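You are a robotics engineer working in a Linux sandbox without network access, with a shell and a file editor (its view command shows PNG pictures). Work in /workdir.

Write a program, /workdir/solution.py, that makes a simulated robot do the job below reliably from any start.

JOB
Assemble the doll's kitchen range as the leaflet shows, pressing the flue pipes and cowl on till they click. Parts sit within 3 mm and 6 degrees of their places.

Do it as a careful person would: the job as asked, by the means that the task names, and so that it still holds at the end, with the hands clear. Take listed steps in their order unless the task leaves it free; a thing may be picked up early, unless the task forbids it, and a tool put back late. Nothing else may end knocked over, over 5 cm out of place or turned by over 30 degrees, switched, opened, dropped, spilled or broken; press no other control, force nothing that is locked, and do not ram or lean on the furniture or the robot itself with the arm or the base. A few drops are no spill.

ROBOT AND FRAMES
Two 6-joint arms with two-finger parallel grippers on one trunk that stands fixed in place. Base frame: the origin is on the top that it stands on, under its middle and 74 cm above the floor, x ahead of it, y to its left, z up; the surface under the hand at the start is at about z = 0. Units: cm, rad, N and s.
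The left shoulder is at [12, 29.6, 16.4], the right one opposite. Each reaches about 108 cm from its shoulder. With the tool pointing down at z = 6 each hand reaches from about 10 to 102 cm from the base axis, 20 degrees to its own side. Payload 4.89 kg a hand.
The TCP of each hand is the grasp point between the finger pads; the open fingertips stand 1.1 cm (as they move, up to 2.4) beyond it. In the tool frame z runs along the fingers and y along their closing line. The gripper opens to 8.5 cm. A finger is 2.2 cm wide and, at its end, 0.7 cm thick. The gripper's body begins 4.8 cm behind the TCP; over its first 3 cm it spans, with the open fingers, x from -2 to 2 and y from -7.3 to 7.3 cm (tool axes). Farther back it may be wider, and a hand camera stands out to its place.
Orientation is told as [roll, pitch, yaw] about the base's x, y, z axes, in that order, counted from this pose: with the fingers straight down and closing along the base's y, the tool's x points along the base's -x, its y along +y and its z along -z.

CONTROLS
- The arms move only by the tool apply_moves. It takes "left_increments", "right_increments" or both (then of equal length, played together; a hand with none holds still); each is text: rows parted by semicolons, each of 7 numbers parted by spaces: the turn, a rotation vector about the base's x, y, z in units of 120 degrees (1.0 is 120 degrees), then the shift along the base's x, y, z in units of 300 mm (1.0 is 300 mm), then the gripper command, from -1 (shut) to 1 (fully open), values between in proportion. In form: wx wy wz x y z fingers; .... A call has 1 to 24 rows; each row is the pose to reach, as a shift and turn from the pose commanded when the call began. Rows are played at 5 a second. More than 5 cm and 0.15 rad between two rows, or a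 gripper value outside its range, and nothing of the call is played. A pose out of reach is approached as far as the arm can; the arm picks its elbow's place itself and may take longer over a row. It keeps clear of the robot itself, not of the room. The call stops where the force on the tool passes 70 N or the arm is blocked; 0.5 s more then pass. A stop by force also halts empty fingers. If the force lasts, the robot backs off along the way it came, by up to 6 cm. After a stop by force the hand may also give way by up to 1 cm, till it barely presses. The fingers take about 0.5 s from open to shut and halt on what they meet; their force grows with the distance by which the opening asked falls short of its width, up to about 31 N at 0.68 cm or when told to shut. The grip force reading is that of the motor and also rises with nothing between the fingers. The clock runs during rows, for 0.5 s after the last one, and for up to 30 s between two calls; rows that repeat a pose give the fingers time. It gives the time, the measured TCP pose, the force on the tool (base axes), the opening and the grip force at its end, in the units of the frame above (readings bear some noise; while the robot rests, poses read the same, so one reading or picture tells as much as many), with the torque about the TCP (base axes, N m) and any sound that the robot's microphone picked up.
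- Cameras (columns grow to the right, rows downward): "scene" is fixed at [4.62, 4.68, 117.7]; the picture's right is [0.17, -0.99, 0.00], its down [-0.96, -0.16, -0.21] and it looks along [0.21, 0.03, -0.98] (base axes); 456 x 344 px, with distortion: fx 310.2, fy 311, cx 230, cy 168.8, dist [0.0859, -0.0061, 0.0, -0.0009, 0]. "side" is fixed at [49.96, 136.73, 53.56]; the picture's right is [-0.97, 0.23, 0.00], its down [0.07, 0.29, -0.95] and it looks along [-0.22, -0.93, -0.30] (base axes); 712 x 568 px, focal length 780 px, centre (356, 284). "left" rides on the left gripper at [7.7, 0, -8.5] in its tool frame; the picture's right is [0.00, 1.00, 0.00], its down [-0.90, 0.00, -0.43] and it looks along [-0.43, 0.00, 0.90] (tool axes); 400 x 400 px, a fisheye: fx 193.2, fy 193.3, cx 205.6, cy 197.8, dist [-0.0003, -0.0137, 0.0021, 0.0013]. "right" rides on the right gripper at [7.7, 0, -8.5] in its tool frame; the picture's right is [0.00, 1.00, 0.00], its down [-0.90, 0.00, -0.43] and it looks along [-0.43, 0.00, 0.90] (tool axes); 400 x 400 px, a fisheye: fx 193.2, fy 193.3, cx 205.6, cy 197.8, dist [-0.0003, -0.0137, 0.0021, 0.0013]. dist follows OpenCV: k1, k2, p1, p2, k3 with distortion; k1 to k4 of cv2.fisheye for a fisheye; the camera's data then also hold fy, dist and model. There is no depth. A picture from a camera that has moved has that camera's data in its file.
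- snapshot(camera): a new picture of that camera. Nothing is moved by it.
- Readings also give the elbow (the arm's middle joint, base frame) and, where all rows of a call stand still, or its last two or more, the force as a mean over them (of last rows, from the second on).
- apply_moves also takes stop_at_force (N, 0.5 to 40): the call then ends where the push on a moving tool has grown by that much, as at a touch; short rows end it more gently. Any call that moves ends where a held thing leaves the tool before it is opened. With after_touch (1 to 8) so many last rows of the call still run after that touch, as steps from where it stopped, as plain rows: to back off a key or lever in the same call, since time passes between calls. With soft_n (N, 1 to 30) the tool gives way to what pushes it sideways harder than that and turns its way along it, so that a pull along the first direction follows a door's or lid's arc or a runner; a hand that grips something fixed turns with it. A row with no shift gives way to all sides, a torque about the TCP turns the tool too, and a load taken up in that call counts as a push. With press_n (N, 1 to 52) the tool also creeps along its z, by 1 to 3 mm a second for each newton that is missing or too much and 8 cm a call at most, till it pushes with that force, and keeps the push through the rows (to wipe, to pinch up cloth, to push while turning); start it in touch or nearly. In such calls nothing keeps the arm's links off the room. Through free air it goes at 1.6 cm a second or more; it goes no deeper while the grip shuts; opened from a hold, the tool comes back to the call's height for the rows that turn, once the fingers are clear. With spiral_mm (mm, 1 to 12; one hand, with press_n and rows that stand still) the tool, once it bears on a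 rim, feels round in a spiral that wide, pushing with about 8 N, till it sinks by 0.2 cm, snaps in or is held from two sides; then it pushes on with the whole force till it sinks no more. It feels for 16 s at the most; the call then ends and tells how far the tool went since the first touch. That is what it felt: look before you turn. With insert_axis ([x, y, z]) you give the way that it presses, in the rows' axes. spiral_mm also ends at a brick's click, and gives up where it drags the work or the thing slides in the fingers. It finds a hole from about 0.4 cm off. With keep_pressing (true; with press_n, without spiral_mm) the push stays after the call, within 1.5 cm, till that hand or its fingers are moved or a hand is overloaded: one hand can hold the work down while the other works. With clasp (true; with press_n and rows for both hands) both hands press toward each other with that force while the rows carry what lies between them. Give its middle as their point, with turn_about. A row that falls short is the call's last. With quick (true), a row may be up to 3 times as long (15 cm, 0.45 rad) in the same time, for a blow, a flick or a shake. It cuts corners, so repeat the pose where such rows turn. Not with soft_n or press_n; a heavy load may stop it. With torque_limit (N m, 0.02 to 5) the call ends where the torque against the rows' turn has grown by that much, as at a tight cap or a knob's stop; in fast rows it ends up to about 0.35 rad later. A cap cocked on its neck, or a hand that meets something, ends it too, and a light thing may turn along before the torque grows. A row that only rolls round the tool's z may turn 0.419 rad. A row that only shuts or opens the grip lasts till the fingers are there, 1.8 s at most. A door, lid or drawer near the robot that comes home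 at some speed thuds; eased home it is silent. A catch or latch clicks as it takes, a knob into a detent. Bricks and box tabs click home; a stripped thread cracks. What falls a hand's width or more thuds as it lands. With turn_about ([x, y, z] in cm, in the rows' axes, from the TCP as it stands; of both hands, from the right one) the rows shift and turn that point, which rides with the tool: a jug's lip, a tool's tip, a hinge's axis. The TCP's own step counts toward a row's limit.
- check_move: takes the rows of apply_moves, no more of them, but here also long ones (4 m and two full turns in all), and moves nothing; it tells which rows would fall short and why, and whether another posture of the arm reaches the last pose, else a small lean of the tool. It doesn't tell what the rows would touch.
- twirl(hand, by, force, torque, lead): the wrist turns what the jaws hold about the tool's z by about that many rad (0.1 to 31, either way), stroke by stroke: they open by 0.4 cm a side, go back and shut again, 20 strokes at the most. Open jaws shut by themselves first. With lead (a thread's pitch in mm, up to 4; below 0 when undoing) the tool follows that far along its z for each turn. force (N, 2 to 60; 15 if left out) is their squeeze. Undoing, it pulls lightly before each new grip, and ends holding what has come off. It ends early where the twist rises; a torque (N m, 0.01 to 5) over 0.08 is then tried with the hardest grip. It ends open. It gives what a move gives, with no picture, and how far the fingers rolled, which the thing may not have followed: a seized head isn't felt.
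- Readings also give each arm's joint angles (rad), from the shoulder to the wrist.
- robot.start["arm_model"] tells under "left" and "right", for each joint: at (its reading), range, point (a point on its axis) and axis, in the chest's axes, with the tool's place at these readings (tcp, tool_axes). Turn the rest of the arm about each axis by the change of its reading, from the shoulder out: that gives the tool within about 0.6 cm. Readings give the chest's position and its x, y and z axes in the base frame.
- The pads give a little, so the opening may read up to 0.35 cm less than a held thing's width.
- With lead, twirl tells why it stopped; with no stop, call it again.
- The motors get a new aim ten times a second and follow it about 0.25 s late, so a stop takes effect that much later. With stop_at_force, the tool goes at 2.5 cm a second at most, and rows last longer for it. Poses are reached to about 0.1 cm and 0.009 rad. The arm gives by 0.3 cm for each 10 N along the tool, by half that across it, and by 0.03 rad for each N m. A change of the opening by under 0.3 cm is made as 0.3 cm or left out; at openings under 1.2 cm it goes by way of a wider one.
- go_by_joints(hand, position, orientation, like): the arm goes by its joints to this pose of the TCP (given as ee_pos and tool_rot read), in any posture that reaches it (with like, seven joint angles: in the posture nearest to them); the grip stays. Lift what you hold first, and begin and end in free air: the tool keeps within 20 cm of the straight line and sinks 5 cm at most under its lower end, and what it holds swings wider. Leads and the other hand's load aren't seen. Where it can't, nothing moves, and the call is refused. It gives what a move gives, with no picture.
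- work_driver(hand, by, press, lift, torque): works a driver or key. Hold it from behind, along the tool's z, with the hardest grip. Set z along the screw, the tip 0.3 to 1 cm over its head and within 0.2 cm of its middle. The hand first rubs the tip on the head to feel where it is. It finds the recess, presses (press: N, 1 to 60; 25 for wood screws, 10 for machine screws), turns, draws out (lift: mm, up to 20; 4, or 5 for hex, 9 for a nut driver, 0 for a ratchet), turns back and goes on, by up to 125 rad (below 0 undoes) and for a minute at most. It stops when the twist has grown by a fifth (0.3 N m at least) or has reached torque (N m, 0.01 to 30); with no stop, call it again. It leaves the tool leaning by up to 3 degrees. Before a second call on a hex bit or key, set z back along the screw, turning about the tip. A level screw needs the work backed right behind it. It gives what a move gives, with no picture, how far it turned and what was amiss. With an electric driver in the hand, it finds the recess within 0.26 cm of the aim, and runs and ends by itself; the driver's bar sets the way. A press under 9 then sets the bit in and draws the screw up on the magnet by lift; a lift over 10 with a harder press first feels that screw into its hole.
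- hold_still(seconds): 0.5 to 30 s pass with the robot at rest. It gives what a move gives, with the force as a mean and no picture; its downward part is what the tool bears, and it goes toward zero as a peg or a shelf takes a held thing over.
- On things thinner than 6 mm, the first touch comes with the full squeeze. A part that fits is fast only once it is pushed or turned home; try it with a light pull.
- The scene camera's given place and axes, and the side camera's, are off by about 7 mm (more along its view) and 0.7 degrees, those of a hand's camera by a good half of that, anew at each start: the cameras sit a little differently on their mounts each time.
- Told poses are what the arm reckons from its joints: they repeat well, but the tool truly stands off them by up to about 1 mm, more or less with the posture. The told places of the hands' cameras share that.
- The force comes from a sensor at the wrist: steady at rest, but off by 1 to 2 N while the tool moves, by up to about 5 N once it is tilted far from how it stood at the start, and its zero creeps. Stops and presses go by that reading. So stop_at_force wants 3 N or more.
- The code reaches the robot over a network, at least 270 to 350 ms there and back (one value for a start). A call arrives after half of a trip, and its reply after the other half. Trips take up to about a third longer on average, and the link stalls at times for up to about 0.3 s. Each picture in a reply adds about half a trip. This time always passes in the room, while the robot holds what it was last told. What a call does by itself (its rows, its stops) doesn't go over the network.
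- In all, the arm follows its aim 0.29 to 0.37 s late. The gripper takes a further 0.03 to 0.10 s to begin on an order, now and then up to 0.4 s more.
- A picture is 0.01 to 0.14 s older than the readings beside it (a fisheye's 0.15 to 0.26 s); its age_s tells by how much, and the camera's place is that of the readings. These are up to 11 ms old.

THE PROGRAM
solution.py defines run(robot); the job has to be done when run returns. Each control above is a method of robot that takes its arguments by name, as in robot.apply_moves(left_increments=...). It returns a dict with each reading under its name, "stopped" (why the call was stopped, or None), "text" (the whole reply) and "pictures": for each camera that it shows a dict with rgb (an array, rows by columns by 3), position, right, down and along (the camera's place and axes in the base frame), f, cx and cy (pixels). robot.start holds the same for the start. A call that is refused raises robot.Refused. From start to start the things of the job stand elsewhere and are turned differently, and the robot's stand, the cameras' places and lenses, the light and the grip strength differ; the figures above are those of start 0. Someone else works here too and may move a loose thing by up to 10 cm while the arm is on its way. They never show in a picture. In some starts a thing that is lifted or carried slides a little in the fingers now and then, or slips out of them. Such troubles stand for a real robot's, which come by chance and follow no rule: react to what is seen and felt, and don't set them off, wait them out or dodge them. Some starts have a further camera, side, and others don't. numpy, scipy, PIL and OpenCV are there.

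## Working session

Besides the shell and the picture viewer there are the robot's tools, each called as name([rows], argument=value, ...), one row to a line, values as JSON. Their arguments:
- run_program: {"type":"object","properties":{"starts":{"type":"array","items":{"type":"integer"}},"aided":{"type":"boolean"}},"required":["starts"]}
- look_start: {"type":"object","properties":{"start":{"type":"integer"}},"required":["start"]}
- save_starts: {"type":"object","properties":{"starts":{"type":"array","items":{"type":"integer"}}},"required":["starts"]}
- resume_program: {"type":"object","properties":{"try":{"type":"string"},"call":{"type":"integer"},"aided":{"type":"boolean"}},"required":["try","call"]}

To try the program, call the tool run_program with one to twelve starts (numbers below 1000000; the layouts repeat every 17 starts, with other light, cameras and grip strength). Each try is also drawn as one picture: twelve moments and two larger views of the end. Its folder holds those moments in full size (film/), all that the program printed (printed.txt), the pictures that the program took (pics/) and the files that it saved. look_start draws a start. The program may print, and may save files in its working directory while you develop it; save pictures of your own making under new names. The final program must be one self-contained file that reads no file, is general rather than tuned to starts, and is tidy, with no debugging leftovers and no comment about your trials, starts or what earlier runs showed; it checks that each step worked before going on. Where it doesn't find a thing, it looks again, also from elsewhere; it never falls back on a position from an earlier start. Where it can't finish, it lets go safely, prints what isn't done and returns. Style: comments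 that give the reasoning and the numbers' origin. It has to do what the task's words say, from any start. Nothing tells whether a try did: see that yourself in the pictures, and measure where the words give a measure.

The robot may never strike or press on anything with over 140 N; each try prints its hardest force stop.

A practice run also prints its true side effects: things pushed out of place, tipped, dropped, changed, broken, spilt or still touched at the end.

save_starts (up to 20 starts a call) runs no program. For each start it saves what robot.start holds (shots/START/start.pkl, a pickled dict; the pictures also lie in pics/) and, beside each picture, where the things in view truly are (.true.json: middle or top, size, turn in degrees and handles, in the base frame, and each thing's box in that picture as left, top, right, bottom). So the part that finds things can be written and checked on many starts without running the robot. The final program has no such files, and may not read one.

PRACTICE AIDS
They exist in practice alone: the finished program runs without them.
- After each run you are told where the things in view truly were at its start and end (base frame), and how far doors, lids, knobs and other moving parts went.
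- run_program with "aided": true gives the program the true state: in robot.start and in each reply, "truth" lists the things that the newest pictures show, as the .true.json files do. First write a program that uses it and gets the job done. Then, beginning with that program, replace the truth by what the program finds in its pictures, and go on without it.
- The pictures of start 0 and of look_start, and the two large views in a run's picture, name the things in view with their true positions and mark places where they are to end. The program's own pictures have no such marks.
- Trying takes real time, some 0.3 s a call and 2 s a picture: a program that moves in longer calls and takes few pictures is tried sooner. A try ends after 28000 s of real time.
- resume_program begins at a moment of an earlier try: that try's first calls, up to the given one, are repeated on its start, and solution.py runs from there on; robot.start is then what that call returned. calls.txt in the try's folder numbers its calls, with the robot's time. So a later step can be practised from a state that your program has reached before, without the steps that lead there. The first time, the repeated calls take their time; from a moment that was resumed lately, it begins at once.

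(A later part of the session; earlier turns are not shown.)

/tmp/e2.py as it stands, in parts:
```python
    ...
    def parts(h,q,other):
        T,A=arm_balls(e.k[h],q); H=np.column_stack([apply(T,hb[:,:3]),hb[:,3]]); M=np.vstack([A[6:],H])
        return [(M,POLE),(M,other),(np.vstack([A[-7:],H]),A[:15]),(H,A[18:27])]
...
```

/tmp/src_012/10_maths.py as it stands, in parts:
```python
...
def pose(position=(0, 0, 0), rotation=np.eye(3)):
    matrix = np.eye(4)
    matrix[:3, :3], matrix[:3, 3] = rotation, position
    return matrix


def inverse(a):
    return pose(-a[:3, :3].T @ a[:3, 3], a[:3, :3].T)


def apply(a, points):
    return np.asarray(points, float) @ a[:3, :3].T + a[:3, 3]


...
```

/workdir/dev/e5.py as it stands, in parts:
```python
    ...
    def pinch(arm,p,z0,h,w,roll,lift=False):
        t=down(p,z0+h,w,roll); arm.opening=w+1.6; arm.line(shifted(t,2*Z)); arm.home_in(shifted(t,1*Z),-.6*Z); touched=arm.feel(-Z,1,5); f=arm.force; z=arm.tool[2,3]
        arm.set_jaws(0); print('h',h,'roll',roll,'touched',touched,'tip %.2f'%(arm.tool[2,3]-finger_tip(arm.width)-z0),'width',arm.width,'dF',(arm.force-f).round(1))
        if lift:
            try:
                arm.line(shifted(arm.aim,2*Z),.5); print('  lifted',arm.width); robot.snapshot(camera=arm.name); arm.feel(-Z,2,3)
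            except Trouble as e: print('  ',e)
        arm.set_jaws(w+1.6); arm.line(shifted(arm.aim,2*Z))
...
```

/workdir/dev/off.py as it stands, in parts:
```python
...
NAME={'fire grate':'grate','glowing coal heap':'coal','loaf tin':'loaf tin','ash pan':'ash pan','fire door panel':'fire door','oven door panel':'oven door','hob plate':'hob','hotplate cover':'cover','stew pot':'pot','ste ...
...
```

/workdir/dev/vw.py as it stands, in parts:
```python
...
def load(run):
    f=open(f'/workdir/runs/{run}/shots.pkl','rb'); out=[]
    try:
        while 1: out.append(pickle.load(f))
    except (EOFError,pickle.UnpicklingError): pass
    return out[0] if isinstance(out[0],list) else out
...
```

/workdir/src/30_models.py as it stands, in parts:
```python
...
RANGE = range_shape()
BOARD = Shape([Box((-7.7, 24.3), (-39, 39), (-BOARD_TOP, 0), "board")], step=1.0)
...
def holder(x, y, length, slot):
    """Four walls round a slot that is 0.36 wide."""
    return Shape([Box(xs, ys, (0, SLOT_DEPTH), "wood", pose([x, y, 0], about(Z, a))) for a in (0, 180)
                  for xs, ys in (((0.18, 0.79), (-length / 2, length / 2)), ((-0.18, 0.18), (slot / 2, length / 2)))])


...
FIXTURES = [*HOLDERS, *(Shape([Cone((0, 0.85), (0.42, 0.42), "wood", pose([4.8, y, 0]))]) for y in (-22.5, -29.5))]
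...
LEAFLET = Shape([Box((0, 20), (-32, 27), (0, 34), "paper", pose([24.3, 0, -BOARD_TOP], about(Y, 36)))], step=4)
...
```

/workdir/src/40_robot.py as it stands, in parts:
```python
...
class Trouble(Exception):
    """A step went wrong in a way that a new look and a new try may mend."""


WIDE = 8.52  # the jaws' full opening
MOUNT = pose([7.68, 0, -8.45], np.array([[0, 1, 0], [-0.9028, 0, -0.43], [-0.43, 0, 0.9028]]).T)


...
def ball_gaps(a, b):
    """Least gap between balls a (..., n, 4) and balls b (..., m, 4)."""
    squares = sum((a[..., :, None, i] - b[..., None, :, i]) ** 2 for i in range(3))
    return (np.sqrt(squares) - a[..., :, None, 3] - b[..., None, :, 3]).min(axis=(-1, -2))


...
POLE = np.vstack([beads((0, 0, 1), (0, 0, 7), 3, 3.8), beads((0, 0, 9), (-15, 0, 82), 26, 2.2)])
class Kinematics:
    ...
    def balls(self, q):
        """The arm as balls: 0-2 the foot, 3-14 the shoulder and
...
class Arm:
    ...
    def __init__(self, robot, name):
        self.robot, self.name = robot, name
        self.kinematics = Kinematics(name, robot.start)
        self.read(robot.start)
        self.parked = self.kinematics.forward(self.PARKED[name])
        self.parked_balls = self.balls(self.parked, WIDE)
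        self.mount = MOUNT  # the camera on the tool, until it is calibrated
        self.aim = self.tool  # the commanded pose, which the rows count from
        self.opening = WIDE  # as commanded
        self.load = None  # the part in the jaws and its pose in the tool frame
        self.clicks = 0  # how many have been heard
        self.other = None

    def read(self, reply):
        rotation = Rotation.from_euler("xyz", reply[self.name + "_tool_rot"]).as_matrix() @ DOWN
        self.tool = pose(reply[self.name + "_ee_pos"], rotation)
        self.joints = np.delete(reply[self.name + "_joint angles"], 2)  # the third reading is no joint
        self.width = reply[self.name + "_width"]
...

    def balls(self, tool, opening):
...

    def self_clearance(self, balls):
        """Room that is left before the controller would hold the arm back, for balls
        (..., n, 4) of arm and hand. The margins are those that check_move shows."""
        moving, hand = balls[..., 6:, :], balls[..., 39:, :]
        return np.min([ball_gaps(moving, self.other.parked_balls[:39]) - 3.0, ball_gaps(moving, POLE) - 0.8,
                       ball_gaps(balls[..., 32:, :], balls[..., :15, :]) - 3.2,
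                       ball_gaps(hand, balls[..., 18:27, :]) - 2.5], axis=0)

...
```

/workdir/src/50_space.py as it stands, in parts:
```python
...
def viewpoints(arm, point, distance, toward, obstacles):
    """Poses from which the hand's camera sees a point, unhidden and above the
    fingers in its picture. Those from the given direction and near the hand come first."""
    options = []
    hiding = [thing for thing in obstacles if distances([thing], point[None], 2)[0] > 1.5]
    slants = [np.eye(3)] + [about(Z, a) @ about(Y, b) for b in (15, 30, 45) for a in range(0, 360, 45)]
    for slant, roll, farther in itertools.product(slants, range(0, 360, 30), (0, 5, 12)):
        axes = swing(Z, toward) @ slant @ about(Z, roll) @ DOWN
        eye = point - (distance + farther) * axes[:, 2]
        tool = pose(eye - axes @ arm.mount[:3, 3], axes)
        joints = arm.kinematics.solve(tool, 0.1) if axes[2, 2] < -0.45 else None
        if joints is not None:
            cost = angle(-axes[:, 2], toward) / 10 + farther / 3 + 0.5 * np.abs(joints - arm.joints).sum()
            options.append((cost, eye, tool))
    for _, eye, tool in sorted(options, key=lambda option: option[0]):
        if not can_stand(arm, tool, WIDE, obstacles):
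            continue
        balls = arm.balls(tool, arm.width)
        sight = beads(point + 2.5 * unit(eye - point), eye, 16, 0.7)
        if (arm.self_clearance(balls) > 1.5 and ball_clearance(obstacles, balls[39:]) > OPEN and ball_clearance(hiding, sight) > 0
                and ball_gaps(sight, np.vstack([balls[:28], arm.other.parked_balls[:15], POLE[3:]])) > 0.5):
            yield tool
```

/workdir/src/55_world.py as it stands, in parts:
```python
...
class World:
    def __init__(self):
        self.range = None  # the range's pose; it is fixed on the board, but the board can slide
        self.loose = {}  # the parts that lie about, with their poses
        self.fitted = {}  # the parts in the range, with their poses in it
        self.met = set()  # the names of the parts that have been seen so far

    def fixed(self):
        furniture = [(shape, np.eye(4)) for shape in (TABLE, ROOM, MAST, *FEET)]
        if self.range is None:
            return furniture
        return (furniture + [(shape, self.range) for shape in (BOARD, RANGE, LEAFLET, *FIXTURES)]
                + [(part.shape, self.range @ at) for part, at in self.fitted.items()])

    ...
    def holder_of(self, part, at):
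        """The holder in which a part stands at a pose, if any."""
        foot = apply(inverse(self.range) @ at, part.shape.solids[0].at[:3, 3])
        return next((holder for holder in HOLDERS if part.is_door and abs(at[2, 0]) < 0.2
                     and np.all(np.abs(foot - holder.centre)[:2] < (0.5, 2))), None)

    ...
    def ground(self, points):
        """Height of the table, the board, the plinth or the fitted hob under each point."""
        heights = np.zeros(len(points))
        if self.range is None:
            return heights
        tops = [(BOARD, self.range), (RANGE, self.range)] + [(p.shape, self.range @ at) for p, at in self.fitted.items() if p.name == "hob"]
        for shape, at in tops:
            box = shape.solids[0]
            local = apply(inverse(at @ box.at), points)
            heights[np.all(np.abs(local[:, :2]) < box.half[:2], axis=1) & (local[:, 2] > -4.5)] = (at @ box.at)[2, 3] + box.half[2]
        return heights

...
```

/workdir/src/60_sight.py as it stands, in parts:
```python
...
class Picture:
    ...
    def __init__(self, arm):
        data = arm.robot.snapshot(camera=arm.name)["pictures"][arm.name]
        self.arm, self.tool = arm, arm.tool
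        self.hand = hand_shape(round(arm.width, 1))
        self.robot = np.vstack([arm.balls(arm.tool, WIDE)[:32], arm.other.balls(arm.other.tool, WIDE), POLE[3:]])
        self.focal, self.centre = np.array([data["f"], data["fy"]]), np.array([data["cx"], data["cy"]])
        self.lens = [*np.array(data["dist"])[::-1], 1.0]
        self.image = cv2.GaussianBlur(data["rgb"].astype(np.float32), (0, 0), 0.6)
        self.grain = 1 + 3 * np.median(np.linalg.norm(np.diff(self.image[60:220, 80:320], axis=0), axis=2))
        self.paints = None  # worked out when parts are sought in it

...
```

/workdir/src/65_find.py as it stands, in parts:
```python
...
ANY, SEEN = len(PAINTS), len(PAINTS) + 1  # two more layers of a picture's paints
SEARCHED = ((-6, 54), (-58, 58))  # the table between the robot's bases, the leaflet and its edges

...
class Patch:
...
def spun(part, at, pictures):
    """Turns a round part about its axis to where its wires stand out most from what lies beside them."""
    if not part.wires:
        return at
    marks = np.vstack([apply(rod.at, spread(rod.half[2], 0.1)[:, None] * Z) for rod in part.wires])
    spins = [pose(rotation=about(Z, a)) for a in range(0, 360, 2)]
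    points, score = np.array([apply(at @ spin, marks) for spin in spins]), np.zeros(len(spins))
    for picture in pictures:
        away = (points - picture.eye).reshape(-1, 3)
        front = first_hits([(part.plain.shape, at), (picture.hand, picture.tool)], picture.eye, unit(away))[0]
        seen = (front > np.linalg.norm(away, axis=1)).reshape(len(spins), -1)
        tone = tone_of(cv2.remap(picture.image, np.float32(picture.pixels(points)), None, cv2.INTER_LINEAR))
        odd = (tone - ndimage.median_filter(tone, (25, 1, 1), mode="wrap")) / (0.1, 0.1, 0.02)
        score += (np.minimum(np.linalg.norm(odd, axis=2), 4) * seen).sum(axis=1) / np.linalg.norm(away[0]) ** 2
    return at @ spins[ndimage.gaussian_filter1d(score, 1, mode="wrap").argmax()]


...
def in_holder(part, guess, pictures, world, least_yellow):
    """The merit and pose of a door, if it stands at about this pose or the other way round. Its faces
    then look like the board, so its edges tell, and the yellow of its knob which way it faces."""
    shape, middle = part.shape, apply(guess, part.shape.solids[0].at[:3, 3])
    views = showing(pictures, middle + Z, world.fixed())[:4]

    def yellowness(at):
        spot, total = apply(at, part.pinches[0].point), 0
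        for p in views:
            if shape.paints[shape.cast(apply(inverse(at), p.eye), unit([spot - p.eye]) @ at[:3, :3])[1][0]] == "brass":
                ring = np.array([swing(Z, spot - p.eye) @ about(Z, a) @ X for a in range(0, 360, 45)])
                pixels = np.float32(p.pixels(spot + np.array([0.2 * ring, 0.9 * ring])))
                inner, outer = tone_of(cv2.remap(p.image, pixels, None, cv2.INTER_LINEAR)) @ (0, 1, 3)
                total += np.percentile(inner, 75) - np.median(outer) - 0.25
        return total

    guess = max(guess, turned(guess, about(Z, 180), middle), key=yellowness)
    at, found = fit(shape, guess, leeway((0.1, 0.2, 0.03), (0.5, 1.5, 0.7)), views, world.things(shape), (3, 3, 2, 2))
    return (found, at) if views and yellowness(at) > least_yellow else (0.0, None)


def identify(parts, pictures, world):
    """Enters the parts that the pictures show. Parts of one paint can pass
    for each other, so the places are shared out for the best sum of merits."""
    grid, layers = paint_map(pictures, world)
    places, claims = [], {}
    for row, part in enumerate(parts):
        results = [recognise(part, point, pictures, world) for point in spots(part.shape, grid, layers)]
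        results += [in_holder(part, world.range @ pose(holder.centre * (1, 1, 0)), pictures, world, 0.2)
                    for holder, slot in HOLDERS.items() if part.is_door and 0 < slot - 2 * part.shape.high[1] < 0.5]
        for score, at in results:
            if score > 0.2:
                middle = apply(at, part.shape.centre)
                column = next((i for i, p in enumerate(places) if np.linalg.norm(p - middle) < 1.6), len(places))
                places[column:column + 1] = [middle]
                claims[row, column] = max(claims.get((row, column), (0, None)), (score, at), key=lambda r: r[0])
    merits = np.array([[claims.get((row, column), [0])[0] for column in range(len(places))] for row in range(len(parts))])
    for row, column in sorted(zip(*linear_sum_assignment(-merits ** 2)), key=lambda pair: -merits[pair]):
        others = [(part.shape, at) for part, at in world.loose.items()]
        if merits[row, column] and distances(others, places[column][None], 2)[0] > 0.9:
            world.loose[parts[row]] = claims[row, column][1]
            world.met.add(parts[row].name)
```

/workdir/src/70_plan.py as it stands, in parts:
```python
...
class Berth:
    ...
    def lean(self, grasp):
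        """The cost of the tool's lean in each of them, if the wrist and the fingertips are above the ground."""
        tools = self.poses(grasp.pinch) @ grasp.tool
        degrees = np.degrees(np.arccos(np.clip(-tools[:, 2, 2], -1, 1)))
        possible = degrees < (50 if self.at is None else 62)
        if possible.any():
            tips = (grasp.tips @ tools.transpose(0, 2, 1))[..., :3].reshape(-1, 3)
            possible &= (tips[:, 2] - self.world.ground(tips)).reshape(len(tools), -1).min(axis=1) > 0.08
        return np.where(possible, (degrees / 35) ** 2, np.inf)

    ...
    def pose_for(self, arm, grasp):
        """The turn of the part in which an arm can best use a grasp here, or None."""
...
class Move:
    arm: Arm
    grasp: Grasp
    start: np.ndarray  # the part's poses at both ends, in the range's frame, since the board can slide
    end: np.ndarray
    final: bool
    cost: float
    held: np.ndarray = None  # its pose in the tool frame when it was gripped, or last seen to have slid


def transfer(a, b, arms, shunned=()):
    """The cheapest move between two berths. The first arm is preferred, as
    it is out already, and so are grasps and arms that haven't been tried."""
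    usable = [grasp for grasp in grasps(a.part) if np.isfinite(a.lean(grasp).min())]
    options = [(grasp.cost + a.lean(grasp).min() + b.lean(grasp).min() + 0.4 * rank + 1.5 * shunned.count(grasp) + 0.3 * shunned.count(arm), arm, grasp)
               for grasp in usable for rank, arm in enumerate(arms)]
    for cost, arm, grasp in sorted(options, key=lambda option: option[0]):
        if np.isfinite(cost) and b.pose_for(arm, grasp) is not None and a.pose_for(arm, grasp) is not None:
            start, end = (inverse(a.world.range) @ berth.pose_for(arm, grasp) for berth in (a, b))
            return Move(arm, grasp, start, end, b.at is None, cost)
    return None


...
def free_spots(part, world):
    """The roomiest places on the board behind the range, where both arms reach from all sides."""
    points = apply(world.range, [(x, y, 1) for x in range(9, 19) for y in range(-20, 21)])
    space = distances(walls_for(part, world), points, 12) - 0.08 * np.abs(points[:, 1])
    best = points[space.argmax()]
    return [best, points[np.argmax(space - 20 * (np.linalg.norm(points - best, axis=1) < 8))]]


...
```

```bash
cd /workdir; cat dev/log.py dev/off.py dev/show.py dev/brief.sh dev/part.py dev/loads.py dev/mock.py; ls runs | tail -30
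```

```text
# ---- development only
import pickle,time,re,traceback
_S=dict(job=None,shots=[],truth={},t=0)
def _f(v):
    if isinstance(v,(bool,np.bool_,str)) or v is None: return str(v)
    if isinstance(v,np.ndarray) and v.shape==(6,): return '[%.2f %.2f %.2f|%.1f %.1f %.1f]'%(*v[:3],*np.degrees(v[3:]))
    if isinstance(v,(tuple,list,np.ndarray)): return '('+' '.join(_f(x) for x in v)+')'
    return '%.2f'%v if isinstance(v,(float,np.floating)) else str(v)
def note(*a): print('%4d p%d c%d'%(_S['t'],len(_S['shots'])-1,_S.get('calls',0)),' '.join(_f(v) for v in a),flush=True,file=_L)
_L=open('log.txt','w'); _T=open('trace.txt','w')
def trace(m): print(_S['t'],_f(m),file=_T,flush=True)
class _Robot:
    def __init__(s,r): s.r=r; s.start=r.start; s.Refused=r.Refused
    def apply_moves(s,**k):
        r=s.r.apply_moves(**k); _S['t']=r['time']; _S['calls']=_S.get('calls',0)+1
        l=[l for l in r['text'].split('\n') if re.search('sound|click|heard|thud',l)]
        if l: note('SOUND',l)
        if 'out of reach' in r['text']: note('SHORT',[l for l in r['text'].split('\n') if 'out of reach' in l])
        if r['stopped'] and 'force on the tool changed' not in r['stopped']: note('STOP',r['stopped'])
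        return r
    def check_move(s,**k):
        r=s.r.check_move(**k); _S['calls']=_S.get('calls',0)+1
        if 'fall short' in r['text']: note('CANNOT',r['text'][:200].replace('\n',' '))
        return r
    def snapshot(s,camera):
        r=s.r.snapshot(camera=camera); _S['last']=r; _S['calls']=_S.get('calls',0)+1
        for t in r.get('truth') or []: _S['truth'][t['name']]=t
        return r
_P=open('shots.pkl','wb')
_init=Picture.__init__
def _picture(self,arm):
    _init(self,arm); j=_S['job']; w=j.world; d=dict(_S['last']['pictures'][arm.name]); d['png']=cv2.imencode('.png',d.pop('rgb'))[1]
    d.update(tag=traceback.extract_stack()[-2].name+'<'+'<'.join(f.name for f in traceback.extract_stack()[-3:-6:-1]),hand=arm.name,tool=arm.tool,width=arm.width,truth=dict(_S['truth']),mount=arm.mount,range=w.range,
             loose={p.name:a for p,a in w.loose.items()},fitted={p.name:a for p,a in w.fitted.items()},load=arm.load and (arm.load[0].name,arm.load[1]))
    _S['shots'].append(d); pickle.dump(d,_P); _P.flush()
    N={'grate':'fire grate','coal':'glowing coal heap','fire door':'fire door panel','oven door':'oven door panel','hob':'hob plate','cover':'hotplate cover','pot':'stew pot','lid':'stew pot lid','kettle':'tiny kettle','long pipe':'long flue pipe','brass pipe':'brass flue pipe','cowl':'flue cowl'}
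    now={t['name']:t for t in _S['last'].get('truth') or []}
    if arm.load and N.get(arm.load[0].name,arm.load[0].name) in now:
        p=arm.load[0]; t=now[N.get(p.name,p.name)]; at=arm.tool@arm.load[1]
        note('   TRUTH held',np.array(t['centre'])-apply(at,p.shape.centre),'tool',(np.array(t['centre'])-apply(at,p.shape.centre))@arm.tool[:3,:3],'tilt',t['tilt'],int(round(angle(at[:3,2],Z))))
    if 'check' in d['tag'] and w.fitted and 'check' in _S['shots'][-2]['tag']:
        p=list(w.fitted)[-1]; t=now.get(N.get(p.name,p.name))
        if t: note('   TRUTH seat',np.array(t['centre'])-apply(w.range,np.add(p.seat,p.shape.centre)),'yaw',t['yaw'],'tilt',t['tilt'])
Picture.__init__=_picture
_jinit=Job.__init__
def _job(self,robot): _jinit(self,robot); _S['job']=self
Job.__init__=_job
_run=run
def _quick(robot,names):
    job=Job(robot); job.get_bearings(); note('found',[p.name for p in job.parts if p not in job.world.loose])
    for p in job.parts:
        if names and p.name not in names or p.host and p.host not in [q.name for q in job.world.fitted]: continue
        t=_S['t']
        try: job.fit_part(p); note('DONE',p.name,_S['t']-t)
        except Exception as e:
            note('FAILED',p.name,repr(e) if isinstance(e,Trouble) else traceback.format_exc()); print('FAILED',p.name,repr(e)[:100])
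            if job.arms[0].load: break
    job.park(job.arms[0])
def run(robot):
    import os
    n=int(os.getcwd().split('start')[1].split('_')[0]) if 'start' in os.getcwd() else -1
    try: _quick(_Robot(robot),SUBSETS[n]) if n in SUBSETS else _run(_Robot(robot))
    except Exception: print(traceback.format_exc()[-600:]); note(traceback.format_exc())
    finally: note('end; cpu',time.process_time())
# offline helpers: rebuild Picture objects from saved shots
import pickle,glob,time,sys,os
DEBUG=False
def trace(*a): pass
def note(*a):
    if DEBUG: print(*a)
for f in sorted(glob.glob('/workdir/src/*.py')): exec(compile(open(f).read(),f,'exec'))
from vw import load,sheet
from lay import SH
np.set_printoptions(suppress=True,linewidth=220,precision=3)
RUNS=[d[14:] for d in sorted(glob.glob('/workdir/runs/00[89]_*'))]
NAME={'fire grate':'grate','glowing coal heap':'coal','loaf tin':'loaf tin','ash pan':'ash pan','fire door panel':'fire door','oven door panel':'oven door','hob plate':'hob','hotplate cover':'cover','stew pot':'pot','stew pot lid':'lid','tiny kettle':'kettle','long flue pipe':'long pipe','brass flue pipe':'brass pipe','flue cowl':'cowl'}
class Fake:
    def __init__(s): s.start=pickle.load(open('/workdir/shots/0/start.pkl','rb'))
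    def snapshot(s,camera): return dict(pictures={camera:s.d})
def arms():
    r=Fake(); L,R=Arm(r,'left'),Arm(r,'right'); L.other,R.other=R,L; return dict(left=L,right=R)
def pic(A,d):
    a=A[d['hand']]; a.robot.d=d; a.tool=d['tool']; a.width=d['width']; a.other.tool=a.other.parked; p=Picture(a); p.d=d; return p
def pics(run,A,tags):
    return [pic(A,d) for d in load(run) if d['tag'].split(':')[0] in tags]
def draw(p,shape,at,things=(),size=300,gam=.7,pad=10,box=None):
    P,st,strong=p.outline(shape,at,list(things)); uv=p.pixels(P); al=p.pixels(apply(at,shape.skin))
    lo,hi=(al.min(0)-pad,al.max(0)+pad) if box is None else np.array(box,float); c=(lo+hi)/2; z=size/(hi-lo).max()
    M=np.array([[z,0,size/2-z*c[0]],[0,z,size/2-z*c[1]]])
    im=cv2.warpAffine((255*(p.d['rgb']/255.)**gam).astype(np.uint8),M,(size,size),flags=cv2.INTER_CUBIC)
    for q,s in zip(uv@M[:,:2].T+M[:,2],strong): cv2.circle(im,(int(q[0]*4),int(q[1]*4)),3,(255,0,0) if s else (255,255,0),-1,cv2.LINE_AA,2)
    return im
K=kit(); PARTS={p.name:p for p in K}; TRUE={v:k for k,v in NAME.items()}
def shot(run,i,A=None,cache={}):
    if run not in cache: cache[run]=load(run)
    d=cache[run][i]; A=A or arms()
    if 'rgb' not in d: d['rgb']=cv2.imdecode(d['png'],1)
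    A[d['hand']].mount=d['mount']; p=pic(A,d); W=World(); W.range=d['range']
    W.loose={PARTS[n]:a for n,a in d['loose'].items()}; W.fitted={PARTS[n]:a for n,a in d['fitted'].items()}
    p.W=W; p.load=d['load'] and (PARTS[d['load'][0]],d['tool']@d['load'][1]); return p
# show.py run:index[:part] ... -> /tmp/a.png, crops with the believed pose drawn
exec(open('dev/off.py').read())
ims=[]; size=int(os.environ.get('S',300)); cols=int(os.environ.get('C',4))
for a in sys.argv[1:]:
    r,i,*n=a.split(':'); r=[d[14:] for d in glob.glob('/workdir/runs/%03d_start%s'%tuple([int(r.split('/')[0]),r.split('/')[1]]))][0]
    for j in i.split(','):
        p=shot(r,int(j)); W=p.W
        if n and n[0]=='all': ims.append(cv2.resize((255*(p.d['rgb']/255.)**.7).astype(np.uint8),(size,size),interpolation=cv2.INTER_CUBIC)); continue
        part=PARTS[n[0]] if n else p.load[0]
        at=p.load[1] if p.load and p.load[0] is part else W.loose[part] if part in W.loose else W.range@W.fitted.get(part,pose(part.seat))
        im=draw(p,part.shape,at,W.things(part.shape),size=size,pad=int(os.environ.get('P',20))); cv2.putText(im,j,(3,14),0,.5,(0,255,0),1); ims.append(im)
        t=p.d['truth'].get(TRUE[part.name]); print(r,j,p.d['tag'],t and (t['centre'],t['yaw'],t['tilt']))
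sheet(ims,cols,'/tmp/a.png')
#!/bin/bash
# brief.sh run/start [from] [to] : compact log
f=$(ls runs/$(printf %03d ${1%/*})_start${1#*/}/log.txt)
awk -v a=${2:-0} -v b=${3:-99999} '$1>=a && $1<=b' $f | grep -Ev "${X:-TRUTH held|c[0-9]+ (load|range|host|hover|down|calibrated) }" | sed -E 's/\[[^]]*\]//g' | cut -c1-${W:-110}
# part.py run name [starts]: one compact line per move for a part
import sys,glob,re
run,name=int(sys.argv[1]),sys.argv[2]
for f in sorted(glob.glob('/workdir/runs/%03d_start*/log.txt'%run)):
    s=f.split('start')[1].split('/')[0]
    if len(sys.argv)>3 and s not in sys.argv[3:]: continue
    cur=None; out=[]
    for l in open(f):
        m=re.match(r' *(\d+) p(\d+) c(\d+) +(.*)',l)
        if not m: continue
        t,p,c,r=m.groups()
        k=re.match(r'(inspect|move) ([a-z ]+?) (\d|-|left|right)',r)
        if k: cur=k.group(2)
        if cur!=name: continue
        if r.startswith('move'): out.append('\n  %s p%s c%s '%(t,p,c)+re.sub(r'(\d\.\d)\d',r'\1',r[6+len(name):]))
        elif r.startswith('shut'): out.append('w'+r.split()[1])
        elif r.startswith('probe'): k=re.match(r'probe \(.*?\) (\w+) (\S+)',r); out.append(k.group(2))
        elif r.startswith('trouble'): out.append('!p%s '%p+re.sub(r'stopped in row \d+ \(\w+ hand\): ','',r[8:])[:26])
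        elif r.startswith('TRUTH seat'): out.append('SEAT'+r[10:])
        elif r.startswith('check'): out.append('chk'+r[6+len(name):].split('[')[0])
        elif r.startswith('SOUND'): out.append(r[13:-1])
        elif 'SLID' in r: out.append('SLID(p%s)'%p)
        elif r.startswith('inspect') and float(r[9+len(name):].split()[0])<.33: out.append('insp?p'+p)
        elif r.startswith('set down'): out.append('down')
        elif r.startswith(('push','rub','DONE','FAILED','shove','search')): out.append(' '.join(r.split()[:4]))
    txt=' '.join(out).split('\n'); n=int(__import__('os').environ.get('N',5))
    print(s+':'+'\n'.join(txt[:n+1])+(' ...%d more'%(len(txt)-n-1) if len(txt)>n+1 else ''))
# per load measurement: truth offset (before the measurement) against found / better
import sys,glob,re,numpy as np
rows=[]
for f in sorted(sum((glob.glob('/workdir/runs/%03d_start*/log.txt'%int(r)) for r in sys.argv[1:]),[])):
    s=f.split('start')[1].split('/')[0]; cur=None; th=None; n=0
    for l in open(f):
        m=re.match(r' *(\d+) p(\d+) c(\d+) +(.*)',l)
        if not m: continue
        t,p,c,r=m.groups()
        k=re.match(r'move ([a-z ]+?) (left|right)',r)
        if k: cur=k.group(1); n=0; bad=False
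        k=re.match(r'TRUTH held \((.*?)\) tool \((.*?)\) tilt (\d+) (\d+)',r)
        if k: th=(p,np.array(k.group(1).split(),float),abs(int(k.group(3))-int(k.group(4))))
        k=re.match(r'load (\S+) \[.*?\] (\S+) ',r)
        if k and th and th[0]==p and n<2: rows.append((cur,s,p,float(k.group(1)),float(k.group(2)),th[1],th[2],'SLID' in r)); n+=1
        if k and 'SLID' in r: n=2
for name in dict.fromkeys(r[0] for r in rows):
    R=[r for r in rows if r[0]==name]; off=np.median([np.linalg.norm(r[5]) for r in R]); slid=lambda r: np.linalg.norm(r[5])>off+.16 or r[6]>3
    print('%-10s'%name,' '.join('%d/%+d'%(100*r[3],100*(r[4]-r[3])) for r in R if not slid(r)),' SLID:',' '.join('[%s:%s %d/%+d %.2f %d]'%(r[1],r[2],100*r[3],100*(r[4]-r[3]),np.linalg.norm(r[5]),r[6]) for r in R if slid(r)))
# kinematic stand-in for the robot: no physics, no pictures
import pickle,numpy as np,sys
from scipy.spatial.transform import Rotation as Ro
from lay import truth
class Mock:
    class Refused(Exception): pass
    def __init__(s,i):
        s.start=pickle.load(open(f'/workdir/shots/{i}/start.pkl','rb')); s.start['truth']=list(truth(i).values()); s.r={k:v for k,v in s.start.items() if k!='pictures'}; s.t=0; s.calls=0; s.pics=0
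    def apply_moves(s,**k):
        s.calls+=1
        for h in('left','right'):
            if h+'_increments' in k:
                rows=np.array([[float(v) for v in r.split()] for r in k[h+'_increments'].split(';')]); assert len(rows)<=24
                P=np.vstack([np.zeros(3),rows[:,3:6]*30]); Rr=Ro.from_rotvec(np.vstack([np.zeros(3),rows[:,:3]*np.radians(120)]))
                assert np.linalg.norm(np.diff(P,axis=0),axis=1).max()<=5,P
                assert (Rr[1:]*Rr[:-1].inv()).magnitude().max()<=.15
                s.r[h+'_ee_pos']=list(np.array(s.r[h+'_ee_pos'])+P[-1]); s.r[h+'_tool_rot']=list((Rr[-1]*Ro.from_euler('xyz',s.r[h+'_tool_rot'])).as_euler('xyz'))
                s.r[h+'_width']=4.26*(rows[-1,6]+1); s.t+=1.1+.2*len(rows)
        return dict(s.r)
    def snapshot(s,camera): s.t+=.5; s.pics+=1; return dict(pictures=s.start['pictures'],text='',stopped=None)
013_start4
013_start8
014_start0
014_start4
015_start12
016_start12
017_start68
017_start69
017_start70
017_start71
017_start72
017_start73
017_start74
017_start75
017_start76
017_start77
017_start78
017_start80
018_start68
018_start69
018_start70
018_start71
018_start72
018_start73
018_start74
018_start75
018_start76
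018_start77
018_start78
018_start80
```

```bash
cd /workdir; ls runs/018_start80 | head -20; cat > /tmp/t.py <<'E'
exec(open('dev/off.py').read())
for r in ['018_start80','018_start70','018_start73']:
    S=load(r); last={}
    for i,d in enumerate(S):
        for n,t in d['truth'].items():
            if n in NAME: continue
            k=(tuple(t.get('centre',t.get('top'))),t.get('yaw'))
            if last.get(n)!=k: print(r,i,n,k, None if d['range'] is None else (d['range'][:2,3].round(2), round(np.degrees(np.arctan2(d['range'][1,0],d['range'][0,0])),1))); last[n]=k
E
./py /tmp/t.py | cut -c1-160 | head -70
```

```text
calls.txt
film
film.png
log.txt
pics
printed.txt
shots.pkl
solution.py
trace.txt
018_start80 0 wooden tray ((34.0, 81.5, 1.5), -90.0) None
018_start80 1 range leaflet ((61.4, -4.3, 13.3), -90.0) None
018_start80 1 beige project board ((33.5, -3.0, 1.1), -90.0) None
018_start80 2 range body ((24.3, -3.0, 5.1), -90.0) None
018_start80 27 range body ((24.2, -3.0, 5.1), -90.0) (array([25.18, -2.95]), np.float64(0.0))
018_start80 36 range body ((24.3, -3.0, 5.1), -90.0) (array([25.2 , -3.02]), np.float64(-0.1))
018_start80 54 range body ((24.3, -3.0, 5.1), -91.0) (array([25.21, -3.04]), np.float64(-0.2))
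018_start80 55 range body ((24.4, -3.0, 5.1), -91.0) (array([25.23, -3.02]), np.float64(-0.4))
018_start80 57 range body ((24.5, -2.9, 5.1), -91.0) (array([25.29, -3.05]), np.float64(-0.8))
018_start80 111 range body ((24.6, -2.9, 5.1), -91.0) (array([25.56, -2.99]), np.float64(-1.3))
018_start70 0 range leaflet ((60.5, 9.8, 13.3), -92.0) None
018_start70 0 beige project board ((33.5, 7.0, 1.1), -90.0) None
018_start70 2 range body ((24.3, 7.0, 5.1), -90.0) None
018_start70 26 range body ((24.2, 7.0, 5.1), -90.0) (array([25.11,  7.03]), np.float64(0.0))
018_start70 39 range body ((24.3, 7.0, 5.1), -90.0) (array([25.2 ,  6.94]), np.float64(-0.0))
018_start70 88 wooden tray ((34.0, 91.5, 1.5), -90.0) (array([25.27,  6.96]), np.float64(-0.2))
018_start73 0 wooden tray ((34.0, 81.5, 1.5), -90.0) None
018_start73 0 range leaflet ((60.2, 1.8, 13.3), -89.0) None
018_start73 1 beige project board ((33.5, -3.0, 1.1), -90.0) None
018_start73 2 range body ((24.3, -3.0, 5.1), -90.0) None
```

```bash
cd /workdir; cat runs/01[78]_start*/log.txt | grep -E ' c[0-9]+ range ' | awk '{print $5}' | sort -n | awk '{a[NR]=$1} END{print NR,a[1],a[2],a[3],a[5],a[10],a[int(NR*.05)],a[int(NR*.25)],a[int(NR/2)]}'
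cat > /tmp/t.py <<'E'
exec(open('dev/off.py').read())
for r in sorted(glob.glob('/workdir/runs/01[0-8]_*')):
    if not os.path.exists(r+'/shots.pkl'): continue
    f=open(r+'/shots.pkl','rb'); S=[]
    while True:
        try: d=pickle.load(f)
        except Exception: break
        if isinstance(d,list): S+=d
        else: S.append(d)
    first={}; out=[]; touched=set()
    for i,d in enumerate(S):
        if d.get('load'): touched.add(TRUE.get(d['load'][0],d['load'][0]))
        T=d.get('truth') or {}
        if not isinstance(T,dict): T={t['name']:t for t in T}
        for n,t in T.items():
            c=np.array(t.get('centre',t.get('top')))
            if n in first and n not in touched and np.linalg.norm(c-first[n])>0.9: out.append((i,n,round(float(np.linalg.norm(c-first[n])),1))); first[n]=c
            first.setdefault(n,c)
    if out: print(r[14:],out[:4])
E
./py /tmp/t.py | cut -c1-200
```

```text
160 0.55 0.58 0.59 0.61 0.63 0.62 0.68 0.75
011_start0 [(66, 'fire door panel', 2.0), (69, 'fire door panel', 1.4), (72, 'fire door panel', 1.7)]
011_start10 [(31, 'loaf tin', 5.9), (65, 'fire door panel', 1.3)]
011_start5 [(48, 'range body', 2.2), (63, 'fire door panel', 1.6), (69, 'fire door panel', 1.3)]
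012_start55 [(11, 'stew pot', 5.9)]
012_start58 [(29, 'ash pan', 7.0)]
012_start60 [(40, 'loaf tin', 7.5)]
012_start61 [(69, 'oven door panel', 4.2)]
012_start67 [(194, 'range leaflet', 1.1)]
018_start69 [(38, 'stew pot', 6.2)]
018_start70 [(31, 'ash pan', 5.8), (122, 'fire door panel', 5.0)]
018_start80 [(77, 'fire grate', 1.4), (290, 'fire door panel', 5.9)]
```

```bash
cd /workdir; ./py dev/loads.py 17 18 | sed -E 's/^(.{10}).* SLID:/\1/' | cut -c1-330; grep -c "left the tool" runs/01[2-8]_start*/log.txt | grep -v ':0'; cat dev/t_ways.py; cat dev/t_find.py
```

```text
hob        
long pipe  
brass pipe 
grate      
coal       [71:33 59/+14 0.46 13] [71:34 57/+17 0.42 12]
cowl       [76:54 92/+1 0.06 4]
loaf tin   [80:26 61/+9 0.10 4] [80:45 56/+0 0.16 4]
ash pan    
oven door  
fire door  [80:296 70/+16 0.36 1]
pot        [77:36 47/+9 0.36 3] [77:37 43/+10 0.39 2]
cover      
kettle     
lid        
runs/012_start51/log.txt:2
runs/012_start52/log.txt:4
runs/012_start54/log.txt:2
runs/012_start58/log.txt:4
runs/012_start59/log.txt:2
runs/012_start61/log.txt:4
runs/012_start64/log.txt:10
runs/012_start67/log.txt:2
runs/018_start70/log.txt:2
runs/018_start74/log.txt:2
runs/018_start80/log.txt:2
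# whole job with perfect senses on a kinematic stand-in: finds planning failures and the time they take
exec(open('dev/off.py').read())
from mock import Mock
cal=pickle.load(open('dev/cal.pkl','rb')); nums=[a for a in sys.argv[1:] if a.isdigit()]
class M(Mock):
    def check_move(s,**k): return dict(text='')
    def apply_moves(s,**k):
        r=Mock.apply_moves(s,**k)
        for a in s.job.arms:
            q=a.kinematics.solve(pose(r[a.name+'_ee_pos'],Rotation.from_euler('xyz',r[a.name+'_tool_rot']).as_matrix()@DOWN),-.1)
            if q is not None: r[a.name+'_joint angles']=np.insert(q,2,0)
        return r
Picture=lambda arm: None
for run in [r for r in RUNS if r[9:] in nums or not nums]:
    R=M(0); J=R.job=Job(R); W=J.world; W.range=cal[run,'at']; L=pickle.load(open(f'dev/loose_old/loose{run[9:]}.pkl','rb')); W.loose={p:L[p.name] for p in J.parts}; W.met={'oven door'}
    o=[]; t0=time.process_time()
    for p in J.parts:
        t=time.process_time(); s=''
        try:
            for _ in range(5):
                step='inspect'; tw=about(Z,20)@about(Y,25)@Z
                if W.is_propped(p,W.loose[p]): tw=W.way_out(p,W.loose[p])+.6*tw-.4*Z
                if not J.look(J.arms,apply(W.loose[p],p.shape.centre),17,tw): s+='NOVIEW '
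                m=plan_move(p,W,J.arms)
                if m is None:
                    step='shove'; s+='shove '; J.shove(p); continue
                arm,g=m.arm,m.grasp; st=W.range@m.start; back=way_back(st@g.tool,W.way_out(p,st)); hover=shifted(st@g.tool,HOVER*back); J.use(arm); step='hover'
                J.spread_jaws(arm, WIDE if is_clear(J.obstacles(), hand_shape(8.5), hover, 1.0) else g.pinch.width + g.pinch.room); J.travel(arm,hover)
                arm.opening=g.pinch.width; arm.line(st@g.tool); arm.load=p,inverse(g.tool); del W.loose[p]; step='lift'
                if W.is_propped(p,st): arm.line(shifted(arm.aim,1.2*W.way_out(p,st)))
                if next(exits(arm,arm.aim,J.obstacles()),None) is None: s+='NOEXIT '
                J.rise(arm); end=W.range@m.end@g.tool; step='carry'
                out=W.range[:3,:3]@p.out*(p.travel-g.pinch.short+p.lead)+.25*Z if m.final else HOVER*W.way_out(p,W.range@m.end)
                J.travel(arm,shifted(end,out)); arm.line(end)
                if m.final: W.fitted[p]=pose(p.seat)
                else: W.loose[p]=W.range@m.end
                J.let_go(m,Z if m.final else W.way_out(p,W.loose[p])); s+='%s%d%s'%(arm.name[0],p.pinches.index(g.pinch),'' if m.final else '>')
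                if next(exits(arm,arm.aim,J.obstacles()),None) is None: s+='NOEXIT2 '
                if m.final: break
            step='remedy'
            if p.push: J.push_home(p)
            elif p.top: J.rub(p)
            step='check'
            for tw in ((-0.8, 0.4, 1), (-0.25, -0.4, 1), (-1, -0.2, 0.8), (0.3, 0.4, 1))[:4 if p.wires else 2]:
                if not J.look(J.arms,apply(W.range,np.add(p.seat,p.shape.centre)),15,tw): s+='NOCHECK '
        except Trouble as e:
            s+='!!%s: %s'%(step,e); W.loose.pop(p,None); W.fitted[p]=pose(p.seat)
            for a in J.arms: a.load=None; a.line(a.parked,4)
        dt=time.process_time()-t; o.append(p.name[:5]+':'+s+(' (%ds)'%dt if dt>15 else ''))
    print('L%d'%(int(run[9:])%17),'cpu %d sim %d calls %d'%(time.process_time()-t0,R.t,R.calls),' '.join(o),flush=True)
exec(open('dev/off.py').read())
cal=pickle.load(open('dev/cal.pkl','rb')); K=kit(); parts={p.name:p for p in K}; out={}
for run in [r for r in RUNS if r[9:] in sys.argv[1:] or len(sys.argv)<2]:
    A=arms(); P=pics(run,A,('survey',)); W=World(); t0=time.process_time()
    W.range=cal[run,'at']
    for h,a in A.items(): a.mount=cal[run,h]
    identify(K,P,W); tr={NAME[k]:v for k,v in P[-1].d['truth'].items() if k in NAME}; o=[]
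    for p in K:
        c=np.array(tr[p.name]['centre']); at=W.loose.get(p)
        if at is None: o.append('MISSING '+p.name); continue
        d=np.linalg.norm((apply(at,p.shape.centre)-c)[:2]); t=angle(at[:3,2],Z)-tr[p.name]['tilt']
        if d>(1.0 if p.name=='kettle' else .45) or abs(t)>12 or p.name=='fire door' and at[2,1]>0: o.append('%s d%.1f t%d'%(p.name,d,t))
    print(run[9:],'%.0fs'%(time.process_time()-t0),' | '.join(o),flush=True)
    pickle.dump({p.name:at for p,at in W.loose.items()},open(f'dev/loose/loose{run[9:]}.pkl','wb'))
```

```bash
cd /workdir; cp -r src dev/src_018; cat > /tmp/ed.py <<'E'
import re
def sub(f,a,b,n=1):
    s=open(f).read(); assert s.count(a)>=1,(f,a); assert n==0 or s.count(a)==n,(f,a,s.count(a)); open(f,'w').write(s.replace(a,b))
W='src/55_world.py'
sub(W,"""        self.range = None  # the range's pose; it is fixed on the board, but the board can slide
""","""        self.board = None  # the range's pose at first; it gives the board, what is fixed on that, and the leaflet
        self.range = None  # its pose now: it stands loose, and a push can move it
""")
sub(W,"""        return (furniture + [(shape, self.range) for shape in (BOARD, RANGE, LEAFLET, *FIXTURES)]
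""","""        return (furniture + [(shape, self.board) for shape in (BOARD, LEAFLET, *FIXTURES)] + [(RANGE, self.range)]
""")
sub(W,"foot = apply(inverse(self.range) @ at,","foot = apply(inverse(self.board) @ at,")
sub(W,"tops = [(BOARD, self.range), (RANGE","tops = [(BOARD, self.board), (RANGE")
F='src/65_find.py'
sub(F,"in_holder(part, world.range @ pose(holder.centre","in_holder(part, world.board @ pose(holder.centre")
sub(F,"""    return (found, at) if views and yellowness(at) > least_yellow else (0.0, None)""",
"""    return (found - EDGES_ALONE, at) if views and yellowness(at) > least_yellow else (0.0, None)""")
sub(F,"""SEARCHED = (""","""EDGES_ALONE = 0.12  # edges alone agree more easily than edges and paints, by about so much
SEARCHED = (""")
sub(F,"for a in range(0, 360, 2)]\n    points, score","for a in range(360)]\n    points, score")
sub(F,"median_filter(tone, (25, 1, 1)","median_filter(tone, (51, 1, 1)")
sub(F,"gaussian_filter1d(score, 1, mode","gaussian_filter1d(score, 2, mode")
sub(F,"""            world.met.add(parts[row].name)




""","""            world.met.add(parts[row].name)


""") if open(F).read().endswith("\n\n\n\n\n") else None
P='src/70_plan.py'
sub(P,"""        possible = degrees < (50 if self.at is None else 62)
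""","""        possible = degrees < 62 if self.at is not None else (degrees < 50) & (grasp.pinch.short < self.part.travel)
""")
sub(P,"""    start: np.ndarray  # the part's poses at both ends, in the range's frame, since the board can slide
    end: np.ndarray
""","""    start: np.ndarray  # the part's pose where it is taken
    end: np.ndarray  # and where it is left, in the range's frame
""")
sub(P,"""            start, end = (inverse(a.world.range) @ berth.pose_for(arm, grasp) for berth in (a, b))
            return Move(arm, grasp, start, end, b.at is None, cost)
""","""            return Move(arm, grasp, a.pose_for(arm, grasp), inverse(b.world.range) @ b.pose_for(arm, grasp), b.at is None, cost)
""")
sub(P,"points = apply(world.range, [(x, y, 1)","points = apply(world.board, [(x, y, 1)")
R='src/40_robot.py'
sub(R,"""    \"\"\"A step went wrong in a way that a new look and a new try may mend.\"\"\"
""","""    \"\"\"A step went wrong in a way that a new look and a new try may mend.\"\"\"


class Stuck(Trouble):
    \"\"\"No step was found, so that a new try is likely to end the same way.\"\"\"
""")
sub(R,"self.parked_balls = self.balls(self.parked, WIDE)\n","self.parked_balls = self.balls(self.parked, WIDE)[:39]\n")
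sub(R,"""    def self_clearance(self, balls):""","""    def waiting(self):
        \"\"\"The room that this arm takes while the other moves. It is parked then, unless it holds a part.\"\"\"
        if self.load is None:
            return self.parked_balls
        shape, at = self.load[0].shape, self.tool @ self.load[1]
        return np.vstack([self.balls(self.tool, self.width), (*apply(at, shape.centre), shape.radius - 1)])

    def self_clearance(self, balls):""")
sub(R,"ball_gaps(moving, self.other.parked_balls[:39])","ball_gaps(moving, self.other.waiting())")
S='src/50_space.py'
sub(S,"arm.other.parked_balls[:15], POLE[3:]","arm.other.waiting()[:39], POLE[3:]")
G='src/60_sight.py'
sub(G,"""        self.robot = np.vstack([arm.balls(arm.tool, WIDE)[:32], arm.other.balls(arm.other.tool, WIDE), POLE[3:]])
""","""        other = arm.other.balls(arm.other.tool, WIDE)[:39 if arm.other.load else None]  # a hand's balls would hide its load
        self.robot = np.vstack([arm.balls(arm.tool, WIDE)[:32], other, POLE[3:]])
""")
E
python3 /tmp/ed.py; tail -c 200 src/65_find.py | cat -A | tail -8; head -3 src/70_plan.py | cat -A; for f in src/*.py; do echo $f $(head -c 3 $f | xxd -p) $(tail -c 4 $f | xxd -p); done
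```

```text
ms()]$
        if merits[row, column] and distances(others, places[column][None], 2)[0] > 0.9:$
            world.loose[parts[row]] = claims[row, column][1]$
            world.met.add(parts[row].name)$
$
$
# --------------------------------------------------------------------------$
# Planning: a grasp has to suit both the place where a part lies and the place$
# where it goes. Where none does, the part is put down and taken anew.$
src/10_maths.py
src/20_shapes.py
src/30_models.py
src/40_robot.py
src/50_space.py
src/55_world.py
src/60_sight.py
src/65_find.py
src/70_plan.py
src/80_job.pybash: xxd: command not found
bash: xxd: command not found
bash: xxd: command not found
bash: xxd: command not found
bash: xxd: command not found
bash: xxd: command not found
bash: xxd: command not found
bash: xxd: command not found
bash: xxd: command not found
bash: xxd: command not found
bash: xxd: command not found
bash: xxd: command not found
bash: xxd: command not found
bash: xxd: command not found
bash: xxd: command not found
bash: xxd: command not found
bash: xxd: command not found
bash: xxd: command not found
bash: xxd: command not found
bash: xxd: command not found
```

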